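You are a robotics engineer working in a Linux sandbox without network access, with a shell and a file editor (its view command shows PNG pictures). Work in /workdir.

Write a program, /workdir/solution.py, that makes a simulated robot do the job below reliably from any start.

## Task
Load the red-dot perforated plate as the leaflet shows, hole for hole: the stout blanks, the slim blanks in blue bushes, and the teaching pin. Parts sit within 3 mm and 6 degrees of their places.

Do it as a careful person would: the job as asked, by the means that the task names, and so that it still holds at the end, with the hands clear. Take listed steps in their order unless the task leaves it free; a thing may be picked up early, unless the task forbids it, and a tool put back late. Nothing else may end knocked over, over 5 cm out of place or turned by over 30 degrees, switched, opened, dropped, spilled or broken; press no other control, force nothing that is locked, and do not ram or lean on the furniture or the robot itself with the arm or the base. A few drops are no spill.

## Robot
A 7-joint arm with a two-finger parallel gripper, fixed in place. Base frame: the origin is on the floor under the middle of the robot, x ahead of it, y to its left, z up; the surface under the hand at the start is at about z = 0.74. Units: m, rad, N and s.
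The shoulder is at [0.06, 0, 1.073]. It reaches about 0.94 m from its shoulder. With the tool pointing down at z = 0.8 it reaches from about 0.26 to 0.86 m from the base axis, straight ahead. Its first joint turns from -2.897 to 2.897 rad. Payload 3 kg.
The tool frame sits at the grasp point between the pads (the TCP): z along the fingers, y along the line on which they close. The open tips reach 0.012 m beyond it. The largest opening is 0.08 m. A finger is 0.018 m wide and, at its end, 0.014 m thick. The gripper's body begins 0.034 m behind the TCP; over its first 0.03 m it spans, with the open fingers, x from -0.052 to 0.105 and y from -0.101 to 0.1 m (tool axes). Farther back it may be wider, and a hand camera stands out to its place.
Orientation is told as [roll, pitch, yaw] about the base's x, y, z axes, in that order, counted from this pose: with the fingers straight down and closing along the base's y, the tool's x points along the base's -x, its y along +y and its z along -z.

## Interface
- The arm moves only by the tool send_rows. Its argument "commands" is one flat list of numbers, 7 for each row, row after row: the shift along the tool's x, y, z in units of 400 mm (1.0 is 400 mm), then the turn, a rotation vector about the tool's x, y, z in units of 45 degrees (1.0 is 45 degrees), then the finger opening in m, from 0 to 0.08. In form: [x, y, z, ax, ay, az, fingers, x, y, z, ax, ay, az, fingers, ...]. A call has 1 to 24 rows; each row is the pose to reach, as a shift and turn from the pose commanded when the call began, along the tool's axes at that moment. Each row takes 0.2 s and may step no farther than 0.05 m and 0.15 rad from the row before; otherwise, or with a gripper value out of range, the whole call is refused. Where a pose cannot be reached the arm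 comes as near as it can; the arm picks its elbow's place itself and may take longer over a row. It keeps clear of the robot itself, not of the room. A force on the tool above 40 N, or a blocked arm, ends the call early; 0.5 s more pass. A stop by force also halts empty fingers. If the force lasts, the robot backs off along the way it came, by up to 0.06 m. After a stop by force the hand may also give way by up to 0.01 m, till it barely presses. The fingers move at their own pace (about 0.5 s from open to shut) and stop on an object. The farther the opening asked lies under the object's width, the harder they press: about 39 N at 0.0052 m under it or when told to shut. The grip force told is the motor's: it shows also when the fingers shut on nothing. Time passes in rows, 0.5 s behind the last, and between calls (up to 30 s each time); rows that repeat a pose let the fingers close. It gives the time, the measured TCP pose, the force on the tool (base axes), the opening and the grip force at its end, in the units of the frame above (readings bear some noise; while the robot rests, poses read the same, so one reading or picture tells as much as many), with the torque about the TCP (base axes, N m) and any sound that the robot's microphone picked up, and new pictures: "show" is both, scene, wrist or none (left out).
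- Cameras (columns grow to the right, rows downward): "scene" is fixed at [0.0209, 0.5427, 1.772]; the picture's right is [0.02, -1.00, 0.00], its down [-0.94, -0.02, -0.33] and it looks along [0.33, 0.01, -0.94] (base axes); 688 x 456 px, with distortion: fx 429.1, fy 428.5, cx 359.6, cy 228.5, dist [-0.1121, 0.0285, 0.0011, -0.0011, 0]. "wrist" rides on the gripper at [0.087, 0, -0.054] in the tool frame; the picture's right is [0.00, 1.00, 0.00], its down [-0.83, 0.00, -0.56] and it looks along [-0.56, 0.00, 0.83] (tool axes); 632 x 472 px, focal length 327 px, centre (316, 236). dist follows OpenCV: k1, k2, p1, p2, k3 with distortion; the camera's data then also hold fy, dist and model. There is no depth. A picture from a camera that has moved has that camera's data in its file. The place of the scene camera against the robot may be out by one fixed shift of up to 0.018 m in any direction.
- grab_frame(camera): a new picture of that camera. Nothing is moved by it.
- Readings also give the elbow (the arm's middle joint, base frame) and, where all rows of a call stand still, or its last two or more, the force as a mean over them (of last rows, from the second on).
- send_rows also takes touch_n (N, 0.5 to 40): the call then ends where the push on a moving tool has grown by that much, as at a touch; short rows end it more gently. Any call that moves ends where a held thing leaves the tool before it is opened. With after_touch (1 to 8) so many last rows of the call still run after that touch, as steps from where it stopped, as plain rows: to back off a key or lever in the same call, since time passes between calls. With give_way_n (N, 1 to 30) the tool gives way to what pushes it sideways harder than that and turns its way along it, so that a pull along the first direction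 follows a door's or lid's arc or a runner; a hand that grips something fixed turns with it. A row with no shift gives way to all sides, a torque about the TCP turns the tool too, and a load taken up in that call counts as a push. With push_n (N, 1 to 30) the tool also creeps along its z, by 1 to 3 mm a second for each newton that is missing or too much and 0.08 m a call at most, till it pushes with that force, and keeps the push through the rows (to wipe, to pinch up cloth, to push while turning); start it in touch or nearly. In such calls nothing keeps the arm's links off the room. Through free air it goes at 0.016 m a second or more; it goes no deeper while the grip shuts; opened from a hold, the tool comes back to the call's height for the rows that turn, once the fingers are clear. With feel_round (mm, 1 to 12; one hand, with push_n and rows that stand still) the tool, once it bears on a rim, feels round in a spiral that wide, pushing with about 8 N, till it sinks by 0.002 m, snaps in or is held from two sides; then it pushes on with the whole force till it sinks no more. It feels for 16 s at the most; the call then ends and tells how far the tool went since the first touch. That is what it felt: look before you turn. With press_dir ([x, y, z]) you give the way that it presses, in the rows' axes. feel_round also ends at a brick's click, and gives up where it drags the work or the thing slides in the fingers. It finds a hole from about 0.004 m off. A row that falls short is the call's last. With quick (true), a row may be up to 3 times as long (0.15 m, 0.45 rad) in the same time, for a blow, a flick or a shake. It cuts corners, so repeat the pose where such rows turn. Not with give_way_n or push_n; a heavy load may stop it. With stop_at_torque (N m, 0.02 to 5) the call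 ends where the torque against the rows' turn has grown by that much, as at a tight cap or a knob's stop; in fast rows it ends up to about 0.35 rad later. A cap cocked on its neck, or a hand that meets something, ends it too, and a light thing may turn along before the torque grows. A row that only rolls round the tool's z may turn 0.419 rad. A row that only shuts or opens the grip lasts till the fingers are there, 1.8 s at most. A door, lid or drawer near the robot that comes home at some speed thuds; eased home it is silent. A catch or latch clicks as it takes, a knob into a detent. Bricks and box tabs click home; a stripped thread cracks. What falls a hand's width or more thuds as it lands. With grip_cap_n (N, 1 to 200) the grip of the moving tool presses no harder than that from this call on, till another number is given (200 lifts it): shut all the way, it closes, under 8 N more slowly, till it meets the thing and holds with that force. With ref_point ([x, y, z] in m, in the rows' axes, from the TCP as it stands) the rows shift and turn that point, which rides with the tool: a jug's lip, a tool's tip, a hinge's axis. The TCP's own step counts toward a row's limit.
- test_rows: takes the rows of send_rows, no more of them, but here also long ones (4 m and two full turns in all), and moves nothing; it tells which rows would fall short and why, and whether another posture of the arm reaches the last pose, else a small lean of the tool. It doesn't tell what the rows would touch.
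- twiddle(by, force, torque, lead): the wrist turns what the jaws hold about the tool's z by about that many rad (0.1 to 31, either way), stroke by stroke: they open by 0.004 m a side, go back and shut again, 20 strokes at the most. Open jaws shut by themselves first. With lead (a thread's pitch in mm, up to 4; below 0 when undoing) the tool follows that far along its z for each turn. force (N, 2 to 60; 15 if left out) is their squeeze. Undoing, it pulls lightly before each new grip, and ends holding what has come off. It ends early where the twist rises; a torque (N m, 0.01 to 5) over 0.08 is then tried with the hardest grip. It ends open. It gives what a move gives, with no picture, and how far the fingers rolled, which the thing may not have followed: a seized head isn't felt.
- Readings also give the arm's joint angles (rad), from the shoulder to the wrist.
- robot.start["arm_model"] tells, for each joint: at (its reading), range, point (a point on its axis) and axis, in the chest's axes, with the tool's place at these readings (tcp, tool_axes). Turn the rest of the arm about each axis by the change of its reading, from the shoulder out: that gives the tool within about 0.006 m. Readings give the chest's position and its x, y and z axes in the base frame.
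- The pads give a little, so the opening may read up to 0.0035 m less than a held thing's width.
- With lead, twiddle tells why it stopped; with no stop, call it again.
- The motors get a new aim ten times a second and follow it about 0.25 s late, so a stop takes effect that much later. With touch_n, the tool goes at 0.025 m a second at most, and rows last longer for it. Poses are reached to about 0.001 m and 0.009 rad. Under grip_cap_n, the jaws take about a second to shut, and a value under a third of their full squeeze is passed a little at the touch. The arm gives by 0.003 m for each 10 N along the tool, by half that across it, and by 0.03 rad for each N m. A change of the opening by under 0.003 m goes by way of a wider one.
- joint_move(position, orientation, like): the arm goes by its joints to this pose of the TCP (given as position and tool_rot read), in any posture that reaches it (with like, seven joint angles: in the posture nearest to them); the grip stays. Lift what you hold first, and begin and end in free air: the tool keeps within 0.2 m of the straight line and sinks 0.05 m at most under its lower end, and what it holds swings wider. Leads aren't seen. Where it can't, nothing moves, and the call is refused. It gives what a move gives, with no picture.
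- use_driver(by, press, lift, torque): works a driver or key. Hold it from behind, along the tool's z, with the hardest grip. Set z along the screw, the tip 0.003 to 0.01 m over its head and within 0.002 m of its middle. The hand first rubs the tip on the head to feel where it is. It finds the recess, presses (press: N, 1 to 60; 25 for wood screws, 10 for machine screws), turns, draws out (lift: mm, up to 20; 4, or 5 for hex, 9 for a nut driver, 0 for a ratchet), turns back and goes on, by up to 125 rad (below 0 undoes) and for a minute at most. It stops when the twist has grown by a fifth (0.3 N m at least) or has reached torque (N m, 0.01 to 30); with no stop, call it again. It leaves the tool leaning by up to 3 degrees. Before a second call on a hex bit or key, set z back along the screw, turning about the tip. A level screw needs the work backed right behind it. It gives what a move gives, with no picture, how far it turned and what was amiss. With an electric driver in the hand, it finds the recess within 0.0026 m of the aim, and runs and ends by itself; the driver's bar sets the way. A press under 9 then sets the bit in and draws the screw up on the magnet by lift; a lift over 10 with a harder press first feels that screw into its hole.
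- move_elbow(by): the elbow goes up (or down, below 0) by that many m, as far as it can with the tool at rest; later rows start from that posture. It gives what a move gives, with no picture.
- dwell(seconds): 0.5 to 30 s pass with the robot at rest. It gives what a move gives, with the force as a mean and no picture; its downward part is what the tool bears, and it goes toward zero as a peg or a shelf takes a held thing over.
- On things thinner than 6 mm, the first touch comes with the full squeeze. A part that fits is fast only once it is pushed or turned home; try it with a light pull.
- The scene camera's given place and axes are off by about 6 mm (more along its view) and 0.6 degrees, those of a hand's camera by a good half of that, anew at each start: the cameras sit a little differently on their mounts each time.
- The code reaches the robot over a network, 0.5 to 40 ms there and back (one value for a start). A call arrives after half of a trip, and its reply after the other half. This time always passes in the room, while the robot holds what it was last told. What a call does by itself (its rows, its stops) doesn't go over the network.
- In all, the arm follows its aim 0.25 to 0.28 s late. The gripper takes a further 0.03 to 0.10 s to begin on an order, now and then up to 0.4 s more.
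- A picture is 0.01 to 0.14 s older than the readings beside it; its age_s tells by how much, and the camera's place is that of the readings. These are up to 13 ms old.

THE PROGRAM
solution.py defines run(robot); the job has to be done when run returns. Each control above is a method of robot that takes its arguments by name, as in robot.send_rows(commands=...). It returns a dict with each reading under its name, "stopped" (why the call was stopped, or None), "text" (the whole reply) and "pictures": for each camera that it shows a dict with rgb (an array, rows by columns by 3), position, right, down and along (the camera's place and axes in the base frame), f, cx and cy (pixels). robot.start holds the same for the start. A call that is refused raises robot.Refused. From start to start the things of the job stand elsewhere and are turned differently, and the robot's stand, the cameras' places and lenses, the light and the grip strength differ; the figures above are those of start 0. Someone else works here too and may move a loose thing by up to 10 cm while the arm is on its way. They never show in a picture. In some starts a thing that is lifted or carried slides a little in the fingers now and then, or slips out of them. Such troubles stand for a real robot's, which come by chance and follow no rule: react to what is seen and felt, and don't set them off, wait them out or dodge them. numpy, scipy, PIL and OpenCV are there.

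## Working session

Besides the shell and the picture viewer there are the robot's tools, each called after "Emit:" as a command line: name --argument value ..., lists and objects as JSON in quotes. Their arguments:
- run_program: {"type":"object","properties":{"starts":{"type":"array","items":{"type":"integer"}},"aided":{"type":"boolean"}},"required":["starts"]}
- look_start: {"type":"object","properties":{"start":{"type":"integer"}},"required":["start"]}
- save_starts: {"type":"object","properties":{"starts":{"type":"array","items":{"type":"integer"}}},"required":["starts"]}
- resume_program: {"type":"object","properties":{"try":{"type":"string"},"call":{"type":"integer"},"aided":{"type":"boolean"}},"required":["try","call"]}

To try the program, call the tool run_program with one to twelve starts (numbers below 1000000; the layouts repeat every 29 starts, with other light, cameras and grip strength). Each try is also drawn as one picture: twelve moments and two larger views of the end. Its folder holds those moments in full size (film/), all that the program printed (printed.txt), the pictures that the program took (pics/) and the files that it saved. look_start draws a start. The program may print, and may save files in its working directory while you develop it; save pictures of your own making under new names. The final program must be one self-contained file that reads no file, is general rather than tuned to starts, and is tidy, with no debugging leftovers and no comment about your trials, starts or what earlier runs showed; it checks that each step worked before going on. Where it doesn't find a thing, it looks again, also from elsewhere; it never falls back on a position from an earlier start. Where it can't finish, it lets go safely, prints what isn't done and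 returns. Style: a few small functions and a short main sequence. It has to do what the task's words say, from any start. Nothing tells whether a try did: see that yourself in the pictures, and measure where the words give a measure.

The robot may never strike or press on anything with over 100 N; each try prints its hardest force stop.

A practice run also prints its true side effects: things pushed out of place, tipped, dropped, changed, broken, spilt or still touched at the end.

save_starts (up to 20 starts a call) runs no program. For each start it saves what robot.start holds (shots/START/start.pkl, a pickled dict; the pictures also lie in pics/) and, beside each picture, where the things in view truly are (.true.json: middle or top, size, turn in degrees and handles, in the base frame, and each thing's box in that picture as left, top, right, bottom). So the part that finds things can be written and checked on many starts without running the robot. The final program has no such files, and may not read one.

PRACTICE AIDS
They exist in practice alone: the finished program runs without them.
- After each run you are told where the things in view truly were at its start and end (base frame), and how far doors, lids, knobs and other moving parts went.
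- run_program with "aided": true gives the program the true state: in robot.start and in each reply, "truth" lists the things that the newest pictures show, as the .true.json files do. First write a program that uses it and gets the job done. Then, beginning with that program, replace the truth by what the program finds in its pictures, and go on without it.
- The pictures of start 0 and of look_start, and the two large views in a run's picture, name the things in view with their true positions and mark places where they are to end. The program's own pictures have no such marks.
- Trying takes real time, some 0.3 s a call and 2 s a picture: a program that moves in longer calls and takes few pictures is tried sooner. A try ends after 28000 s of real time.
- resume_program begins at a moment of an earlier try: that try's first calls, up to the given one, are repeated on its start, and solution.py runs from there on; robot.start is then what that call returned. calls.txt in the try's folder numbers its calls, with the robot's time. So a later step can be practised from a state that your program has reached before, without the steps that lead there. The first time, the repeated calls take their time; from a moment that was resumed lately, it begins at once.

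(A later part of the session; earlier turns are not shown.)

View /workdir/runs/030_start4/film.png

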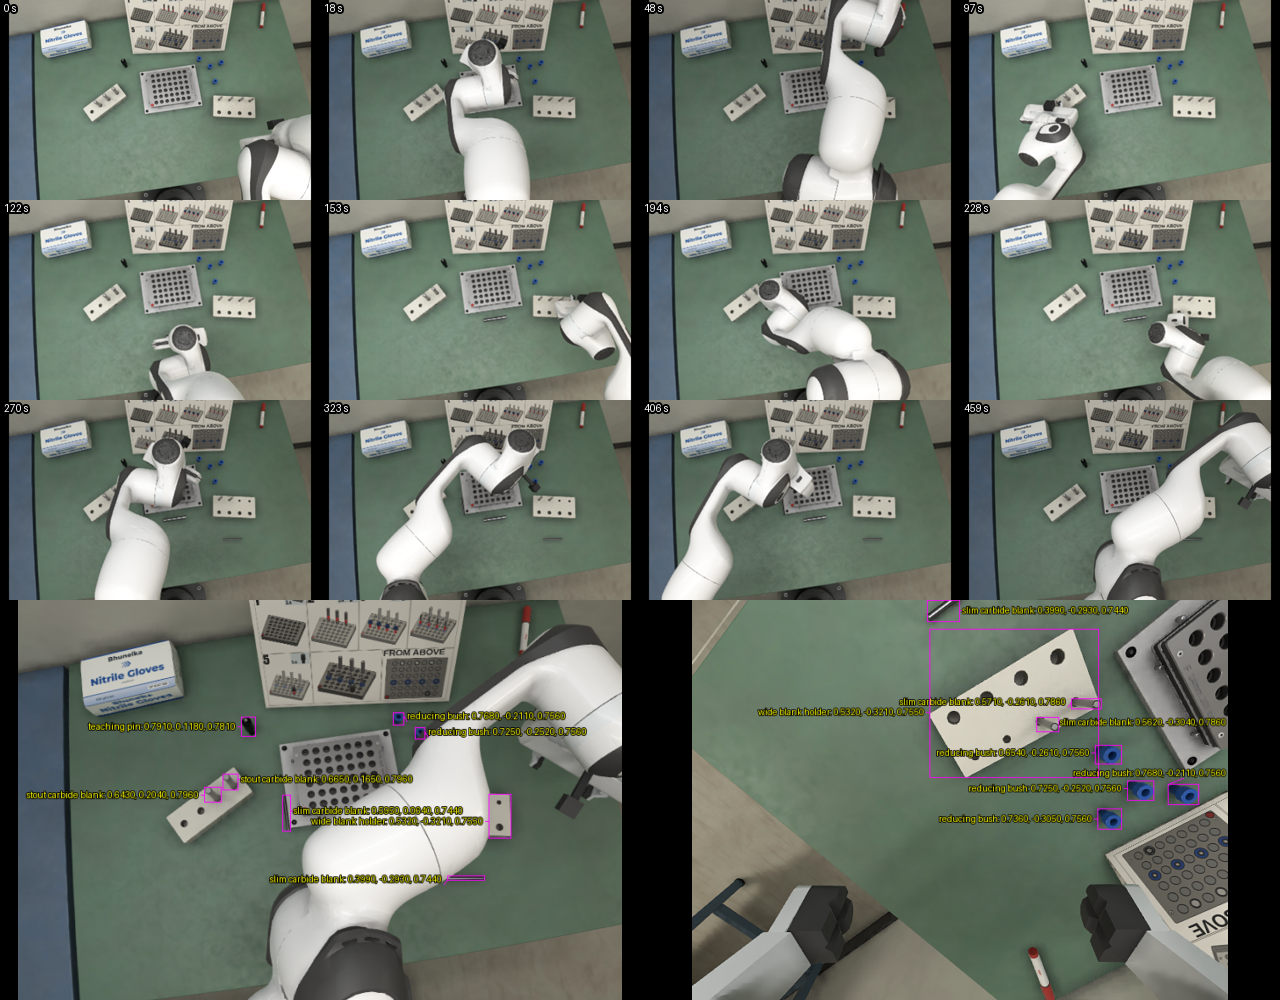

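```bash
cd /workdir; ls; wc -l main.py; cp main.py tmp/main_v6a.py; sed -n 1,330p main.py
```

```text
__pycache__
base.py
calls.py
close.py
cmd_.py
data.py
dev.py
droptest.py
ed.py
ex.py
fallen.py
held.py
lay.py
lookat.py
main.py
mem.py
mont.py
off.py
off2.py
pics
pl.py
pl2.py
probe.py
rel.py
rel2.py
rounds.py
runs
see.py
sets
sets.py
shots
skewtest.py
slips.py
sm.sh
sm2.sh
solution.py
stage.json
stage.py
start0
stress.py
stub.py
t1.py
t10.py
t11.py
t12.py
t13.py
t14.py
t15.py
t16.py
t17.py
t18.py
t19.py
t2.py
t20.py
t21.py
t22.py
t23.py
t24.py
t25.py
t26.py
t27.py
t28.py
t3.py
t4.py
t5.py
t6.py
t7.py
t8.py
t9.py
tight.py
tmp
verify.py
watch.py
1152 main.py
"""Loads the red-dot perforated plate as the leaflet shows.

The hand's camera is calibrated on the plate's holes. Everything else is found by fitting known outlines to its
pictures. A pose of the tool is (x, y, z, yaw, pitch); the fingers always close along a level line.
"""
from copy import copy
from dataclasses import dataclass, field, replace
from itertools import product

import cv2
import numpy as np
from scipy.optimize import least_squares
from scipy.spatial.transform import Rotation


class Mishap(Exception):
    """A step did not go as planned."""


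# ---------------------------------------------------------------- geometry

UP = np.array([0.0, 0.0, 1.0])
TOOL_DOWN = np.diag([-1.0, 1.0, -1.0])
SHOULDER = np.array([0.06, 0.0, 1.073])


def turned(yaw, pitch=0.0):
    return Rotation.from_euler('yz', np.stack(np.broadcast_arrays(pitch, yaw), -1)).as_matrix()


def unit(v):
    return v / (np.linalg.norm(v, axis=-1, keepdims=True) + 1e-12)


def wrap(angle):
    return (angle + np.pi) % (2 * np.pi) - np.pi


def azimuth(p):
    return np.arctan2(p[..., 1] - SHOULDER[1], p[..., 0] - SHOULDER[0])


def polar(az, radius, z):
    return np.array([SHOULDER[0] + radius * np.cos(az), SHOULDER[1] + radius * np.sin(az), z])


def circle(n):
    a = np.arange(n) * 2 * np.pi / n
    return np.c_[np.cos(a), np.sin(a), np.zeros(n)]


def box(x, y, z, step=np.inf):
    """Points on the faces of a box (in mm), the corners alone unless a step is given."""
    lines = [np.linspace(a, b, int(abs(b - a) / step) + 2) for a, b in (x, y, z)]
    points = np.stack(np.meshgrid(*lines), -1).reshape(-1, 3)
    return points[((points == points.min(0)) | (points == points.max(0))).any(1)] / 1000


def lathe(*rings):
    """Points of a turned piece, from rings given as (height, radius) in mm."""
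    return np.concatenate([circle(32) * r + h * UP for h, r in rings]) / 1000


# ---------------------------------------------------------------- the things of the job

# Each thing is a list of convex pieces. A part stands on its foot, the end that goes into the hole. The plate is
# counted from the middle of its rims, the leaflet and its "from above" panel from the red dot on that panel.
SHAPES = {
    'stout': [lathe((0, 5.4), (1.3, 6.72), (98.8, 6.72), (100, 5.6))],
    'bush': [lathe((0, 5.1), (1.8, 6.8), (21.5, 6.8)), lathe((21.5, 10.33), (32.7, 10.33), (33.2, 9.85))],
    'slim': [lathe((0, 3), (0.9, 3.82), (79.1, 3.82), (80, 3))],
    'pin': [lathe((0, 5.2), (1.5, 6.65), (27, 6.65)), lathe((27, 7.5), (30, 10.1), (67.7, 10.1), (69.6, 8.2))],
    'narrow holder': [box((-90, 90), (-35, 35), (30, 30))],
    'wide holder': [box((-90, 90), (-45, 45), (30, 30))],
    'plate': [box((-120, 120), (-95, 95), (-39.3, -27.3)), box((-95, 95), (-75, 75), (-27.3, 0.7))],
    'panel': [box((-5.5, 125.5), (-5.3, 98.2), (0, 0))],
    'leaflet': [box((-277, 146), (w, w + 6), (-300 * (w > 270), 0)) for w in range(-24, 282, 6)]}
PIN_TIP = lathe((70, 4), (82, 4))  # an obstacle, but no part of the outline that is sought


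@dataclass(frozen=True)
class Part:
    length: float
    width: float  # where it is gripped
    grip: float  # height of that place above the foot
    sink: float  # depth of the foot under the plate's rims when it is home
    mouth: float = 0.0  # height over the rims of the opening that takes it
    lean: float = np.pi / 2  # from upright, when it lies
    skew: float = 0.7  # the most by which it may then lie askew between the fingers, and still swing in line


PARTS = {'stout': Part(0.100, 0.014, 0.081, 0.0243),  # in the order of the leaflet's steps
         'bush': Part(0.033, 0.021, 0.0275, 0.0208, lean=1.42, skew=0),
         'slim': Part(0.080, 0.008, 0.061, 0.0243, mouth=0.0122),
         'pin': Part(0.082, 0.021, 0.056, 0.0243, skew=0.35)}
TOPS = {'narrow holder': box((-88, 88), (-33, 33), (30, 30), 1.5), 'wide holder': box((-88, 88), (-43, 43), (30, 30), 1.5),
        'plate': box((-93, 93), (-73, 73), (0, 0), 1.5), 'leaflet': box((-275, 144), (-22, 276), (0, 0), 1.5)}
HOLES = np.array([[(c - 3) * 0.023, (r - 2.5) * 0.0234, 0.0] for r in range(6) for c in range(7)])
HOLE_RADIUS = 0.0075
RED_DOT = np.array([-0.087, -0.0673, 0.0])
RIM = 0.0393  # over the bench
PANEL_SCALE, PANEL_DOT, PANEL_SLOPE = 0.69, 0.022, 1.05


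@dataclass(eq=False)
class Body:
    kind: str
    at: np.ndarray
    axes: np.ndarray
    floor: float = 0.0  # what is lower than this is hidden
    score: float = 0.0  # share of its outline that the pictures show
    reach_down: float = 0.0  # how much nearer to its foot than usual a part is gripped

    def place(self, points):
        return self.at + points @ self.axes.T

    def along(self, height):
        return self.at + self.axes[:, 2] * height

    def moved(self, step):
        return replace(self, at=self.at + step[:3], axes=Rotation.from_rotvec(step[3:]).as_matrix() @ self.axes)

    @property
    def grip(self):
        return PARTS[self.kind].grip - self.reach_down

    @property
    def middle(self):
        return self.along(PARTS[self.kind].length / 2) if self.kind in PARTS else self.at

    @property
    def core(self):
        return self.along(np.arange(0, PARTS[self.kind].length, 0.004)[:, None])

    @property
    def fallen(self):
        return abs(self.axes[2, 2]) < 0.9

    @property
    def heading(self):
        return np.arctan2(self.axes[1, 2], self.axes[0, 2])


@dataclass
class Scene:
    plate: Body = None
    leaflet: Body = None
    plan: list = field(default_factory=list)  # (kind, hole) in the order of loading
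    filled: list = field(default_factory=list)
    holders: list = field(default_factory=list)
    loose: list = field(default_factory=list)
    missed: list = field(default_factory=list)  # (part, pose) of grasps that failed
    spot: np.ndarray = None  # a free place on the bench
    first_views: list = field(default_factory=list)

    @property
    def bench(self):
        return self.plate.at[2] - RIM

    @property
    def fixtures(self):
        return [self.plate, self.leaflet] + self.holders

    @property
    def empty(self):
        return [place for place in self.plan if place not in self.filled]

    @property
    def seated(self):
        return [self.seat(*place) for place in self.filled]

    def seat(self, kind, hole):
        """The part as it is to stand in that hole."""
        foot = self.plate.place(HOLES[hole]) - PARTS[kind].sink * UP
        return Body(kind, foot, np.eye(3), self.plate.at[2] + PARTS[kind].mouth)

    def misses(self, part):
        return [pose for other, pose in self.missed if np.linalg.norm(other.middle - part.middle) < 0.008]

    def relief(self, margin=0.0, without=None):
        """Gives a function that tells how high things stand within the margin of any points."""
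        def cells(points):
            return (points[..., :2] * 1000 + offset).astype(np.int32)

        heights, offset = np.full((1500, 1500), self.bench, np.float32), np.float32(750.5 - 1000 * self.plate.at[:2])
        things = [thing for thing in self.fixtures + self.seated + self.loose if thing is not without]
        pieces = [thing.place(piece) for thing in things for piece in SHAPES[thing.kind]]
        pieces += [thing.place(PIN_TIP) for thing in things if thing.kind == 'pin']
        for piece in sorted(pieces, key=lambda p: p[:, 2].max()):
            hull = cv2.convexHull(cells(piece))
            cv2.fillConvexPoly(heights, hull, piece[:, 2].max())
            cv2.polylines(heights, [hull], True, piece[:, 2].max(), max(1, int(2000 * margin)))
        return lambda points: heights.take(cells(points) @ np.int32([1, len(heights)]), mode='clip')


# ---------------------------------------------------------------- pictures

CAMERA_AT = np.array([0.087, 0.0, -0.054])
CAMERA_ALONG = np.array([-0.563, 0.0, 0.8265])
LEVELS = 64  # steps to each grey level of a smoothed picture
DISC = cv2.getStructuringElement(cv2.MORPH_ELLIPSE, (7, 7))
INK = {'bush': (0, -1.5, 1.5), 'pin': (-0.3, -0.5, -0.2), 'panel': (-0.2, -0.2, -0.2),
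       'narrow holder': (0.6, 0.2, 0.4), 'wide holder': (0.6, 0.2, 0.4)}


def fingers(opening, step=np.inf):
    h = opening * 500
    one = [box((-9, 9), (h, h + 15), (-8, 12), step), box((-10, 10), (h + 2, h + 21), (-21, -8), step),
           box((-11, 11), (h + 2, h + 27), (-36, -21), step)]
    return one + [piece * [1, -1, 1] for piece in one]


def sample(image, uv):
    flat = uv.reshape(-1, 2).astype(np.float32)
    grid = np.concatenate([flat, np.zeros((1024 - len(flat) % 1024, 2), np.float32)]).reshape(-1, 1024, 2)
    values = cv2.remap(image, grid, None, cv2.INTER_LINEAR).reshape((-1,) + image.shape[2:])
    return values[:len(flat)].reshape(uv.shape[:-1] + image.shape[2:])


class View:
    """A picture of the hand's camera. Colours are scaled so that the plate's grey is 100."""

    def __init__(self, picture, arm):
        self.pixels, self.gain = cv2.GaussianBlur(picture['rgb'].astype(np.uint16) * LEVELS, (0, 0), 0.7), arm.gain
        self.f, self.centre = picture['f'], np.array([picture['cx'], picture['cy']])
        self.told_at = arm.tcp + arm.axes @ CAMERA_AT
        self.told_axes = Rotation.from_matrix([picture[k] for k in ('right', 'down', 'along')]).as_matrix()
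        self.remount(arm.mount)
        hidden = np.zeros(self.pixels.shape[:2], np.uint8)
        for piece in fingers(arm.reading['opening']):
            cv2.fillConvexPoly(hidden, cv2.convexHull(self.project(arm.tcp + piece @ arm.axes.T).astype(np.int32)), 1)
        hidden[[0, -1]] = hidden[:, [0, -1]] = 1
        self.depth = 2 - 2 * cv2.dilate(hidden, np.ones((9, 9))).astype(np.float32)  # how far each px sees

    def colour(self, uv):
        return sample(self.pixels, uv) * self.gain

    def remount(self, mount):
        self.at = self.told_at + mount[:3] @ self.told_axes
        self.axes = Rotation.from_rotvec(mount[3:]).as_matrix() @ self.told_axes

    def project(self, points):
        c = (points - self.at) @ self.axes.T
        return self.f * c[..., :2] / np.maximum(c[..., 2:], 0.005) + self.centre

    def locate(self, points):
        """The px of the points, and whether they are in sight."""
        uv = self.project(points)
        return uv, abs((points - self.at) @ self.axes[2]) < sample(self.depth, uv)

    def sees(self, points):
        return self.locate(points)[1]

    def hide_behind(self, things):
        """Takes what lies behind the tops of these things out of sight."""
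        points = np.concatenate([thing.place(TOPS[thing.kind]) for thing in things])
        uv, seen = self.locate(points)
        depth = np.full_like(self.depth, 2)
        np.minimum.at(depth, tuple(uv[seen].round().astype(int).T[::-1]), (points[seen] - self.at) @ self.axes[2])
        self.depth = np.minimum(self.depth, cv2.erode(depth, np.ones((5, 5))) + 0.012)

    def on_level(self, uv, z):
        ray = np.append((uv - self.centre) / self.f, 1) @ self.axes
        return self.at + ray * (z - self.at[2]) / min(ray[2], -1e-3)

    def news(self, earlier, z):
        """A copy that shows only what has changed since the nearest earlier view, on white and without highlights."""
        twin, uv = min(earlier, key=lambda v: np.linalg.norm(v.at - self.at)), np.float32(self.centre + 150 * circle(4)[:, :2])
        warp = cv2.getPerspectiveTransform(np.float32([twin.project(self.on_level(p, z)) for p in uv]), uv)
        now, before = np.float32([self.pixels, cv2.warpPerspective(twin.pixels, warp, self.depth.shape[::-1])])
        change = cv2.morphologyEx((abs(now - before) / (now + before + 10 * LEVELS)).max(2), cv2.MORPH_CLOSE, DISC)
        view, white = copy(self), 160 / self.gain
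        view.pixels = np.uint16(white + (cv2.morphologyEx(now, cv2.MORPH_OPEN, DISC) - white) * (6 * change[..., None]).clip(0, 1))
        return view

    def red_spots(self, z):
        r, g, b = cv2.split(self.pixels * self.gain)
        _, _, stats, centres = cv2.connectedComponentsWithStats(np.uint8(r - np.maximum(g, b) > 0.25 * r + 6))
        return [self.on_level(c, z) for c, s in zip(centres[1:], stats[1:]) if 8 <= s[4] <= 2500]


def tinted(kind, views, points):
    """For each point, the share of the views in which it has the colour of that kind of thing."""
    votes = looks = 0
    for view in views:
        uv, seen = view.locate(points)
        r, g, b = np.moveaxis(view.colour(uv), -1, 0)
        blue, dark, green = b > 1.3 * g + 2, g + b < 55, 2 * g > 1.1 * (r + b)
        metal = ~(blue | dark) & (g < np.where(green, 65, 120))  # it may mirror the bench, but dimly
        tints = {'bush': blue, 'pin': dark, 'bench': green & ~dark, 'stout': metal, 'slim': metal}
        votes, looks = votes + (seen & tints.get(kind, ~(blue | green) & (g > 90))), looks + seen
    return votes / (looks + 0.2)


def nearest(views, body, count):
    """The views that show the body best."""
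    return sorted(views, key=lambda v: np.linalg.norm(v.at - body.at) + ~v.sees(body.middle))[:count]


def outline(view, body, spacing=2):
    """Points of the body's silhouette that the view can show, with their outward normals in the picture."""
    points, normals, rims = [], [], []
    for piece in SHAPES[body.kind]:
        corners = body.place(piece)
        flat = view.project(corners).astype(np.float32)
        a = cv2.convexHull(flat, returnPoints=False).ravel()
        b = np.roll(a, -1)
        length = np.linalg.norm(flat[b] - flat[a], axis=1) + 1e-9
        out = (flat[b] - flat[a]) @ [[0, -1], [1, 0]] / length[:, None]
        stops = np.arange(0.5, min(length.sum(), 3000) - 0.1, spacing)
        along = np.interp(stops, np.r_[0, length.cumsum()], np.arange(len(a) + 1))
        k, t = along.astype(int), (along % 1)[:, None]
        points.append(corners[a[k]] * (1 - t) + corners[b[k]] * t)
        normals.append(out[k])
        rims.append((out, (out * flat[a]).sum(1)))
    points, normals = np.concatenate(points), np.concatenate(normals)
    uv, keep = view.locate(points)
    keep &= points[:, 2] > body.floor
    for out, limit in rims:
        keep &= ((uv + normals) @ out.T - limit).max(1) > 0
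    return points[keep], normals[keep]


def contrast(body, inside, outside):
    """How much a colour stands out from its neighbour in the way that this thing does."""
    step = inside - outside
    if body.kind in INK:
        return (step @ np.float32(INK[body.kind])).clip(0)
    if abs(body.axes[2, 2]) > 0.99:  # a standing blank has dark sides and a bright top
        return np.sqrt(step ** 2 @ np.float32([0.4] * 3))
```

```bash
cd /workdir; sed -n 330,760p main.py
```

```text
        return np.sqrt(step ** 2 @ np.float32([0.4] * 3))
    return (step @ np.float32([-0.2, -0.9, 0])).clip(0) + (step @ np.float32([1.7, -3.4, 1.7])).clip(0)  # darker or less green


def edges(view, body, reach):
    """For each point of the outline: px to the edge in the picture, its strength, px per move of the body, height."""
    points, normals = outline(view, body)
    offsets = np.arange(-reach - 1.5, reach + 1.6, 0.5)
    colour = view.colour(view.project(points)[:, None] + normals[:, None] * offsets[:, None])
    rise, offsets = contrast(body, colour[:, :-2], colour[:, 2:]), offsets[1:-1]
    peak = (rise / (1 + (offsets / reach) ** 2))[:, 2:-2].argmax(1) + 2
    near = rise ** 3 * (abs(offsets - offsets[peak, None]) < 1.1) + 1e-9
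    strength = rise[np.arange(len(peak)), peak] / (0.04 * colour.mean((1, 2)) + 1.5)
    c, arms = (points - view.at) @ view.axes.T, points - body.at
    push = view.f / c[:, 2:] * np.c_[normals, -(normals * c[:, :2]).sum(1) / c[:, 2]] @ view.axes
    return near @ offsets / near.sum(1), 1 - 1 / (1 + strength ** 2), np.c_[push, np.cross(arms, push)], arms @ body.axes[:, 2]


def fit(body, views, slack, reaches=(6, 4, 3, 3, 3)):
    """Moves the body onto its edges in the views. The columns of slack are its likely moves (shift and turn)."""
    x = np.zeros(slack.shape[1])
    for reach in reaches:
        miss, strength, moves, height = map(np.concatenate, zip(*[edges(v, body.moved(slack @ x), reach) for v in views]))
        moves, step = moves @ slack, 0 * x
        for scale in (reach, reach / 2, reach / 4, reach / 4):
            weighted = moves.T * strength / (1 + ((miss - moves @ step) / scale) ** 2) ** 2
            step = np.linalg.solve(weighted @ moves + np.eye(len(x)), weighted @ miss - x)
        x += step
    agreement = strength / (1 + (miss - moves @ step) ** 4)
    score = agreement.sum() / (len(miss) + 10)
    if body.kind in PARTS:  # its two ends count as much as its sides
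        for end in (height < 0.002, height > SHAPES[body.kind][-1][-1, 2] - 0.002):
            score *= ((agreement[end].sum() + 5 * score + 1e-9) / ((end.sum() + 5) * score + 1e-9)) ** 0.3
    return replace(body.moved(slack @ x), score=score)


def refit(body, views, reaches=(6, 4, 3, 3, 3)):
    """Fits a thing that rests on something."""
    tilt = 0.05 if body.kind in PARTS and abs(body.axes[2, 2]) < 0.99 else 0.001
    return fit(body, views, np.diag([0.002, 0.002, 0.0005 + 0.02 * tilt, tilt, tilt, 0.1]), reaches)


# ---------------------------------------------------------------- the plate and the leaflet

def find_plate(view, bench=0.74):
    """The plate as the best grid of dark holes beside a red spot."""
    web = np.array([[0, 0, 0], [1, 0, 0], [-1, 0, 0], [0, 1, 0], [0, -1, 0]]) * 0.0116
    turns = turned(np.radians(np.arange(360)))
    points = np.einsum('aij,hkj->ahki', turns, HOLES[:, None] + web - RED_DOT)
    best = Body('plate', UP, np.eye(3))
    for dot in view.red_spots(bench + RIM):
        uv, seen = view.locate(dot + points)
        light = view.colour(uv).mean(-1)
        hole, between = light[..., 0], light[..., 1:].min(2)
        score = (seen.all(2) * ((between > 1.3 * hole + 3) + (between - hole) / (between + hole + 5))).mean(1)
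        if score.max() > best.score:
            axes = turns[score.argmax()]
            best = Body('plate', dot - axes @ RED_DOT, axes, score=score.max())
    return best


def hole_centres(view, holes, reach):
    """The px of the middles of those holes whose rims show whole, by their numbers."""
    spokes, radii = circle(32), HOLE_RADIUS + np.linspace(-reach, reach, 41)
    uv, seen = view.locate(holes[:, None, None] + spokes[:, None] * radii[:, None])
    light = view.colour(uv).mean(-1)
    rise = np.diff(np.minimum(light, np.median(light[..., -1], axis=1)[:, None, None]), axis=2).clip(0)
    radii = (radii[1:] + radii[:-1]) / 2
    weight = rise ** 2 * (abs(radii - radii[rise.argmax(2)][..., None]) <= 0.0007) + 1e-9
    rims = (weight * radii).sum(2) / weight.sum(2)
    basis, found = np.c_[spokes[:, :2], np.ones(32)], {}
    for h in np.flatnonzero(seen.all((1, 2))):
        miss = np.zeros(32)
        for _ in range(6):
            w = 1 / np.hypot(1, miss / 0.0002)
            x = np.linalg.lstsq(basis * w[:, None], rims[h] * w, rcond=None)[0]
            miss = basis @ x - rims[h]
        if np.mean(abs(miss) < 0.0006) > 0.75 and abs(x[2] - HOLE_RADIUS) < 0.0009:
            found[h] = view.project(holes[h] + [x[0], x[1], 0])
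    return found


def calibrate(arm, views, last_seen):
    """Finds the plate's place, how the camera sits on its mount and its white balance; gives the plate."""
    guesses = [(v, p) for v in views if (p := find_plate(v)).score > 0.7]
    if len(guesses) < 4:  # something may be lying on the red dot
        guesses = [(v, last_seen) for v in views if v.sees(last_seen.at)]
    plate = max((p for _, p in guesses), key=lambda p: p.score)
    x = np.r_[arm.mount, plate.at, np.arctan2(plate.axes[1, 0], plate.axes[0, 0])]

    def misses(x):
        holes, out = x[6:9] + HOLES @ turned(x[9]).T, [x[:3] / 0.01, x[3:6] / 0.02]
        for view, found in seen:
            view.remount(x[:6])
            out += [(view.project(holes[list(found)]) - list(found.values())).ravel()] if found else []
        return np.concatenate(out)

    for reach in (0.004, 0.0025, 0.002):
        seen = [(v, hole_centres(v, p.place(HOLES), reach)) for v, p in guesses]
        if sum(len(found) for _, found in seen) < 50:
            raise Mishap('the holes of the plate do not show well')
        x = least_squares(misses, x, loss='soft_l1', f_scale=0.3, x_scale=0.001).x
        plate = Body('plate', x[6:9], turned(x[9]))
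        guesses = [(v, plate) for v, _ in guesses]
    webs = plate.place(HOLES + [0.0115, 0.0117, 0])
    greys = np.concatenate([sample(v.pixels, v.project(webs))[v.sees(webs)] for v, _ in guesses])
    arm.mount, arm.gain = x[:6], np.float32(100 / np.median(greys, axis=0))
    for view in views:
        view.remount(arm.mount)
        view.gain = arm.gain
    return plate


def find_panel(views, plate):
    """The leaflet's picture of the plate from above, as the best dark oblong with a red spot in its corner."""
    slack, slope = np.diag([0.005, 0.005, 0.001, 0.005, 0.005, 0.1]), Rotation.from_euler('x', PANEL_SLOPE).as_matrix()
    guesses = [fit(Body('panel', dot, turned(azimuth(plate.at) - np.pi / 2 + yaw) @ slope), [view], slack, (10, 4))
               for view in views for dot in view.red_spots(plate.at[2] - RIM + PANEL_DOT)
               if 0.1 < np.linalg.norm(dot - plate.at) < 0.4 for yaw in np.linspace(-0.6, 0.6, 7)]
    panels = [fit(g, views, slack) for g in sorted(guesses, key=lambda g: -g.score)[:8]]
    if not panels or max(p.score for p in panels) < 0.5:
        raise Mishap('the leaflet does not show well')
    return max(panels, key=lambda p: p.score)


def read_plan(views, panel):
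    """Which kind of part goes into which hole: a bright disc is a stout blank, a blue ring a bush, a dark disc the pin."""
    radii = np.array([0.002, 0.0055, 0.0125])[:, None, None]
    rings = panel.place(PANEL_SCALE * ((HOLES - RED_DOT)[:, None, None] + circle(12) * radii))
    looks = [[] for _ in HOLES]
    for view in views:
        uv, seen = view.locate(rings)
        core, ring, web = np.median(view.colour(uv) + 1, axis=2).swapaxes(0, 1)
        for h in np.flatnonzero(seen.all((1, 2))):
            looks[h].append([core[h, 1] / web[h, 1], ring[h, 1] / web[h, 1], ring[h, 2] / ring[h, 0]])
    if not all(looks):
        raise Mishap('part of the plan is hidden')
    tones = np.array([np.median(look, axis=0) for look in looks])
    core, ring, blue = (tones / np.median(tones, axis=0)).T
    bush = blue > 1.3
    marks = {'stout': ~bush & (core > 1.2) & (ring > 0.85), 'bush': bush, 'slim': bush, 'pin': ~bush & (ring < 0.85)}
    if not all(m.any() for m in marks.values()):
        raise Mishap('the plan cannot be read')
    return [(kind, int(hole)) for kind in PARTS for hole in np.flatnonzero(marks[kind])]


def see_plate(scene, view):
    """Follows small shifts of the plate by those holes that the view shows steeply enough."""
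    holes = scene.plate.place(HOLES)
    steep = view.sees(holes) & (unit(view.at - holes)[:, 2] > 0.5)
    found = {h: uv for h, uv in hole_centres(view, holes, 0.0035).items() if steep[h]}
    if len(found) < 3 and steep.sum() > 20:
        raise Mishap('the plate is no longer where it was')
    if len(found) < 5:
        return
    seen = np.array([view.on_level(uv, scene.plate.at[2]) for uv in found.values()])

    def shifted(x):
        return scene.plate.moved(np.r_[x[:2], 0, 0, 0, x[2] * 10])

    x = least_squares(lambda x: np.r_[(shifted(x).place(HOLES[list(found)]) - seen).ravel(), 0.3 * x[2]],
                      np.zeros(3), loss='soft_l1', f_scale=0.0002).x
    scene.plate = shifted(x)


# ---------------------------------------------------------------- loose things

def postures(kind, fallen):
    """Ways in which a thing may rest: its axes, and its place from the point where it meets the surface."""
    if kind not in PARTS:
        return [(axes, 0 * UP) for axes in turned(np.arange(0, np.pi, 0.08))]
    part, points = PARTS[kind], np.concatenate(SHAPES[kind])
    if not fallen:
        return [(np.eye(3), 0 * UP), (np.eye(3), -part.sink * UP)]
    step = 0.008 / part.length
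    leans = part.lean + step * np.arange(-int(1 / step), 1 + int(1 / step) * (kind in INK))
    ways = [(axes, -axes @ points[(points @ axes[2]).argmin()])
            for lean in leans for axes in turned(np.arange(0, 2 * np.pi, step), lean)]
    if kind == 'bush':  # on its head
        ways.append((turned(0, np.pi), part.length * UP))
    if kind == 'slim':  # aslant in a hole that has no bush
        ways += [(axes, -part.sink * axes[:, 2]) for axes in turned(np.arange(0, 2 * np.pi, 0.3), 0.3)]
    return ways


def borne(part, feet, axis, reliefs):
    """Whether a fallen part would be clear of other things, and held up on both sides of its middle."""
    line = feet[:, None] + np.linspace(0, part.length, 11)[:, None] * axis
    held = line[..., 2] - reliefs[1](line) < part.width / 2 + 0.003
    return (line[..., 2] > reliefs[0](line)).all(1) & held[:, :6].any(1) & held[:, 5:].any(1)


def search(kind, views, cells, scene, fallen=False):
    """Tries the thing's outline in each posture on the cells where its colour shows; gives the best for each tile."""
    part, reliefs, guesses = PARTS.get(kind), (scene.relief(), scene.relief(0.008)), []
    probes = np.outer([0.6, 0.8, 0.4], UP) * part.length if part else SHAPES[kind][0][::2] * [0.9, 0.75, 1]
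    near = 0.004 * circle(4) + (0.006 if part else 0.03) * UP
    cells = cells[np.max([tinted(kind, views, cells + step) for step in near], axis=0) > 0.55]
    for axes, offset in postures(kind, fallen):
        fits = cells[cells[:, 2] + offset[2] > scene.bench - 0.001]
        if abs(axes[2, 2]) < 0.95:
            fits = fits[borne(part, fits + offset, axes[:, 2], reliefs)]
        for probe in probes:
            fits = fits[tinted(kind, views, fits + offset + axes @ probe) > 0.55] if len(fits) else fits
        tiles = np.floor(fits / [0.04, 0.04, 0.005]) @ [1, 1e3, 1e6]
        for group in (fits[tiles == tile] for tile in np.unique(tiles)):
            body = Body(kind, group.mean(0) + offset, axes, group[0, 2] - 0.002)
            total, count = np.zeros(len(group)), 5
            for view in nearest(views, body, 4):
                points, normals = outline(view, body, 6 if part else 15)
                uv, gap = view.project(points + (group - group.mean(0))[:, None]), normals * (2 if part else 4)
                rise = contrast(body, view.colour(uv - gap), view.colour(uv + gap))
                total, count = total + (rise / (rise + 15)).sum(1), count + len(points)
            guesses.append(replace(body, at=group[total.argmax()] + offset, score=total.max() / count))
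    return guesses


def clash(a, b):
    """Whether two things would take up the same room."""
    if a.kind not in PARTS:
        return np.linalg.norm(a.at - b.at) < 0.06
    return np.linalg.norm(a.core[:, None] - b.core, axis=2).min() < 0.3 * (PARTS[a.kind].width + PARTS[b.kind].width)


def best_fits(guesses, views, known, count):
    """Fits the best guesses that keep clear of known things, one for each place."""
    fitted, guesses = [], sorted(guesses, key=lambda g: -g.score)[:1500]
    guesses = [g for g in guesses if not any(clash(g, thing) for thing in known)]
    while guesses and len(fitted) < count:
        rivals = [g for g in guesses if np.hypot(*(g.middle - guesses[0].middle)[:2]) < 0.016]
        fitted.append(max((refit(g, nearest(views, g, 6)) for g in rivals[:5]), key=lambda b: b.score))
        guesses = [g for g in guesses if g not in rivals and not (fitted[-1].score > 0.65 and clash(g, fitted[-1]))]
    return fitted


def borne_out(fitted, known, bar):
    """Those fits that the pictures bear out and that clash with nothing better."""
    found = []
    for body in sorted(fitted, key=lambda b: -b.score):
        if body.score > bar and not any(clash(body, other) for other in known + found):
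            found.append(body)
    return found


def find_parts(kind, views, cells, scene):
    """The loose parts of one kind. Fallen ones are sought if too few stand, or if they could be taken for standing."""
    wanted, known = sum(place[0] == kind for place in scene.empty), scene.seated + scene.loose
    fitted = best_fits(search(kind, views, cells, scene), views, known, 10) if wanted else []
    parts = borne_out(fitted, known, 0.5)
    if sum(kind != 'bush' and not scene.misses(part) for part in parts) < wanted:
        views = views if kind in INK else [view.news(scene.first_views, scene.bench + 0.02) for view in views]
        fitted += best_fits(search(kind, views, cells, scene, fallen=True), views, known, 25)
    parts = borne_out(fitted, known, 0.4)
    wanted += sum(bool(scene.misses(part)) for part in parts)
    return [part for rank, part in enumerate(parts) if rank < wanted or part.score > 0.55]


def bench_cells(views, scene):
    """A grid of points 2 mm apart round the plate, which of them show bare bench, and which lie within its edges."""
    steps = np.arange(-0.62, 0.62, 0.002)
    grid = scene.plate.place(np.stack(np.meshgrid(steps, steps[120:-140], [-RIM]), -1)[:, :, 0])
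    bare = cv2.morphologyEx(np.uint8(tinted('bench', views, grid) > 0.4), cv2.MORPH_OPEN, np.ones((9, 9)))
    within = cv2.fillConvexPoly(0 * bare, cv2.convexHull(cv2.findNonZero(bare)), 1)
    return grid, bare > 0, cv2.erode(within, np.ones((15, 15))) > 0


def find_things(views, scene):
    """Fills the scene with the holders, the parts that are home, the loose parts and a free spot."""
    scene.holders, scene.filled, scene.loose = [], [], []
    grid, bare, within = bench_cells(views, scene)
    cells = grid[::2, ::2][within[::2, ::2] & (scene.relief(0.02)(grid[::2, ::2]) < scene.bench + 0.001)]
    guesses = [g for kind in ('narrow holder', 'wide holder') for g in search(kind, views, cells, scene)]
    scene.holders = borne_out(best_fits(guesses, views, [], 6), [], 0.5)[:2]
    for view in views:
        view.hide_behind(scene.fixtures)
    radius = np.linalg.norm((grid - SHOULDER)[..., :2], axis=-1)
    cells = grid[within & (radius < 0.93) & (scene.relief(0.008)(grid) == scene.relief(0.008, scene.leaflet)(grid))]
    cells[:, 2] = scene.relief()(cells)
    scene.filled = [place for place in scene.plan if is_home(scene.seat(*place), views)]
    for kind in ('bush', 'pin', 'stout', 'slim'):  # the plainest to see first
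        scene.loose += find_parts(kind, views, cells, scene)
    room = cv2.distanceTransform(np.uint8(bare & (scene.relief(0.01)(grid) < scene.bench + 0.001)), cv2.DIST_L2, 5)
    merit = 0.002 * room.clip(0, 65) - 0.2 * abs(radius - 0.5) - 0.1 * np.linalg.norm(grid - scene.plate.at, axis=-1)
    scene.spot = grid.reshape(-1, 3)[merit.argmax()]


def is_home(seat, views):
    """Whether the part shows in its seat, and no better anywhere above it."""
    slack, views = np.diag([0.0005, 0.0005, 0.0003, 0.01, 0.01, 0]), nearest(views, seat, 6)
    home, *higher = (fit(replace(seat, at=seat.along(h)), views, slack, (4, 3, 3)).score for h in (0, 0.004, 0.007, 0.01))
    return home > max(0.35, max(higher) - 0.15 / len(views) ** 0.5)


# ---------------------------------------------------------------- planning

HAND = np.concatenate([box((-18, 18), (-102, 102), (-62, -34), 6), box((-33, 33), (-104, 104), (-105, -62), 8),
                       box((-53, -18), (-18, 18), (-62, -45), 6), box((72, 105), (-18, 18), (-62, -48), 6),
                       box((-53, 112), (-20, 20), (-105, -62), 7)])
REACH = 0.716  # from the shoulder to the wrist
GAP = 0.008  # by which the fingers open wider than a part
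HOVER = 0.033  # height at which things are passed over
TOUCH = 20  # the least cost of a pose in which the hand may touch something
MARGINS = {0.012: 0.3, 0.006: 0.7, 0.003: 2, 0.001: TOUCH}  # and the cost of coming that near to anything
SKEWS = (0, 0.35, -0.35, 0.7, -0.7)


def tool_axes(poses):
    return turned(poses[..., 3], poses[..., 4]) @ TOOL_DOWN


def arm_line(poses):
    """Points along the middle of the arm from the hand to the forearm, and the span from shoulder to wrist."""
    z = tool_axes(poses)[..., 2]
    flange, knuckle = poses[:, :3] - 0.15 * z, poses[:, :3] - 0.207 * z
    back = SHOULDER - knuckle
    wrist = knuckle + 0.088 * unit(back - z * (back * z).sum(1, keepdims=True))
    forearm = [wrist + d * unit(SHOULDER + 0.1 * UP - wrist) for d in (0, 0.05, 0.1, 0.15, 0.2)]
    return np.stack([flange, knuckle] + forearm, 1), np.linalg.norm(wrist - SHOULDER, axis=1)


def carried(poses, points):
    return poses[:, None, :3].astype(np.float32) + np.float32(points) @ np.float32(tool_axes(poses)).swapaxes(1, 2)


def lowest(part, pitch):
    """The height of the tool at which its finger tips just clear what the part stands on or in."""
    return part.floor + 0.0018 + 0.012 * np.cos(pitch) + 0.009 * abs(np.sin(pitch))


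def grasp_pose(part, yaw, pitch):
    """The tool's pose that has the part between the pads, with the finger tips clear of what the part rests on."""
    pose = np.stack(np.broadcast_arrays(0, 0, 0, yaw, pitch), -1).astype(float)
    pose[..., :3] = part.along(part.grip) - 0.005 * tool_axes(pose)[..., 2]
    pose[..., 2] = np.maximum(pose[..., 2], lowest(part, pitch) + 0.0017)
    return pose


def crowding(poses, opening, reliefs):
    """The cost of the nearness of fingers, hand and arm to other things."""
    if len(poses) > 50:
        return np.concatenate([crowding(some, opening, reliefs) for some in np.array_split(poses, len(poses) // 40 + 1)])
    tips = np.concatenate(fingers(opening, 3.5))
    points = carried(poses, np.r_[tips, HAND]).reshape(-1, 3)
    number, piece = np.divmod(np.arange(len(points), dtype=np.int32), len(tips) + len(HAND))
    line = arm_line(poses)[0]
    cost = 200 * (reliefs[0.05](line) + 0.06 - line[..., 2]).max(1, initial=0)
    for margin, price in MARGINS.items():
        near = points[:, 2] - reliefs[margin](points) < np.float32(margin) * (piece >= len(tips))
        points, number, piece = points[near], number[near], piece[near]
        cost += price * np.bincount(number, minlength=len(poses)) ** 0.15
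    return cost


def strain(poses, avoid=()):
    """The cost of the arm's posture, which is endless out of reach, and of being near to poses that failed."""
    az, span, z = azimuth(poses), arm_line(poses)[1], tool_axes(poses)[..., 2]
    cost = 2 * poses[:, 4] ** 2 + 0.5 * abs(poses[:, 4]) + 0.05 * (poses[:, 3] - az - 0.6) ** 2 + 30 * (span - 0.68).clip(0)
    for pose in avoid:
        cost += 4 * np.exp(-(((poses - pose) / [0.01, 0.01, 0.01, 0.4, 0.3]) ** 2).sum(1))
    return np.where((span < REACH) & (z[:, 0] * np.cos(az) + z[:, 1] * np.sin(az) < 0.45 + 0.6 * span), cost, np.inf)


def yaws_for(part, step, skew=0.0):
    """The yaws within the wrist's range; for a part that leans, in such steps from its heading."""
    az = azimuth(part.at)
    if abs(part.axes[2, 2]) > 0.99:
        return az + np.arange(-1.65, 3.25, 0.1)
    return az + np.arange((part.heading + skew - az + 1.7) % step - 1.7, 3.3, step)


def opening_for(part, yaw):
    askew = abs(part.axes[:, 2] @ turned(yaw)[:, 1])
    return (PARTS[part.kind].width + 0.018 * askew) / np.sqrt(1 - askew ** 2) + GAP


def may_swing(part, skew, reliefs):
    """Whether a part lies flat, with room to turn so far about the place where it is gripped."""
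    usual, pivot = PARTS[part.kind], part.along(part.grip)
    swept = pivot + (part.core - pivot) @ turned(-skew * np.arange(0.2, 1.1, 0.1))
    free = (swept[..., 2] > reliefs[0.003 if usual.width < 0.01 else 0.006](swept)).all()
    return free and abs(part.axes[2, 2]) < 0.2 and abs(skew) <= usual.skew


def grasps(part, reliefs, avoid=(), skews=(0,)):
    """For each angle between tool and part, in steps of 5 degrees: the cost and the pose of its cheapest grasp."""
    axis, usual, found = part.axes[:, 2], PARTS[part.kind], []
    for skew in (s for s in skews if s == 0 or may_swing(part, s, reliefs)):
        yaws = yaws_for(part, np.pi, skew)
        lean = np.arctan2(axis[0] * np.cos(yaws) + axis[1] * np.sin(yaws), axis[2])
        pitches = wrap(lean[:, None] + np.radians(np.arange(0, 360, 5)))
        k, angles = np.nonzero(abs(pitches) < 1.0)
        poses = grasp_pose(part, yaws[k], pitches[k, angles])
        cost, z = strain(poses, avoid) + 10 * abs(skew), tool_axes(poses)[..., 2]
        behind = np.maximum(*(((poses[:, :3] - part.along(h)) * z).sum(1) for h in (0, usual.length)))
        keep = (cost < np.inf) & (behind < 0.027)
        found += zip(angles[keep], cost[keep] + crowding(poses[keep], opening_for(part, yaws[0]), reliefs), poses[keep])
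    return {angle: (cost, pose) for angle, cost, pose in sorted(found, key=lambda grasp: -grasp[1])}


def least(options):
    return min((cost for cost, _ in options.values()), default=np.inf)


def cheapest(picks, places):
    pairs = [(picks[a][0] + places[a][0], picks[a][1], places[a][1]) for a in picks if a in places and places[a][0] < TOUCH]
    return min(pairs, key=lambda p: p[0], default=(np.inf, None, None))


def at_rest(part, scene, yaw=0.0, lean=0.0):
    """The part as it would stand or lie on the free spot."""
    part = replace(part, at=scene.spot, axes=turned(yaw, lean), floor=scene.bench - 0.002)
    bottom = min(part.place(piece)[:, 2].min() for piece in SHAPES[part.kind])
    return part.moved(np.r_[(scene.spot - part.middle)[:2], scene.bench - bottom, 0, 0, 0])


def surroundings(scene, part):
    return {margin: scene.relief(margin, without=part) for margin in (*MARGINS, 0.05)}


def either_end(part):
    """The part, and also the other way round if it has fallen and is alike at both ends."""
    flipped = replace(part, at=part.along(PARTS[part.kind].length), axes=part.axes * [1, -1, -1])
    return [part, flipped] if part.fallen and part.kind not in INK else [part]


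def ways(scene, part, seat, direct):
    """Ways to bring the part toward the seat: cost, the part as it is taken, both poses, and the goal."""
    reliefs, usual, best = surroundings(scene, part), PARTS[part.kind], np.inf
    homes = grasps(replace(seat, floor=seat.floor - 0.001), reliefs)
    rests = [(0, 0, 0)] + [(yaw, lean, usual.lean) for yaw in np.arange(12) * np.pi / 6 for lean in (usual.lean, 1.85)
                           if lean == usual.lean or part.kind == 'bush']
```

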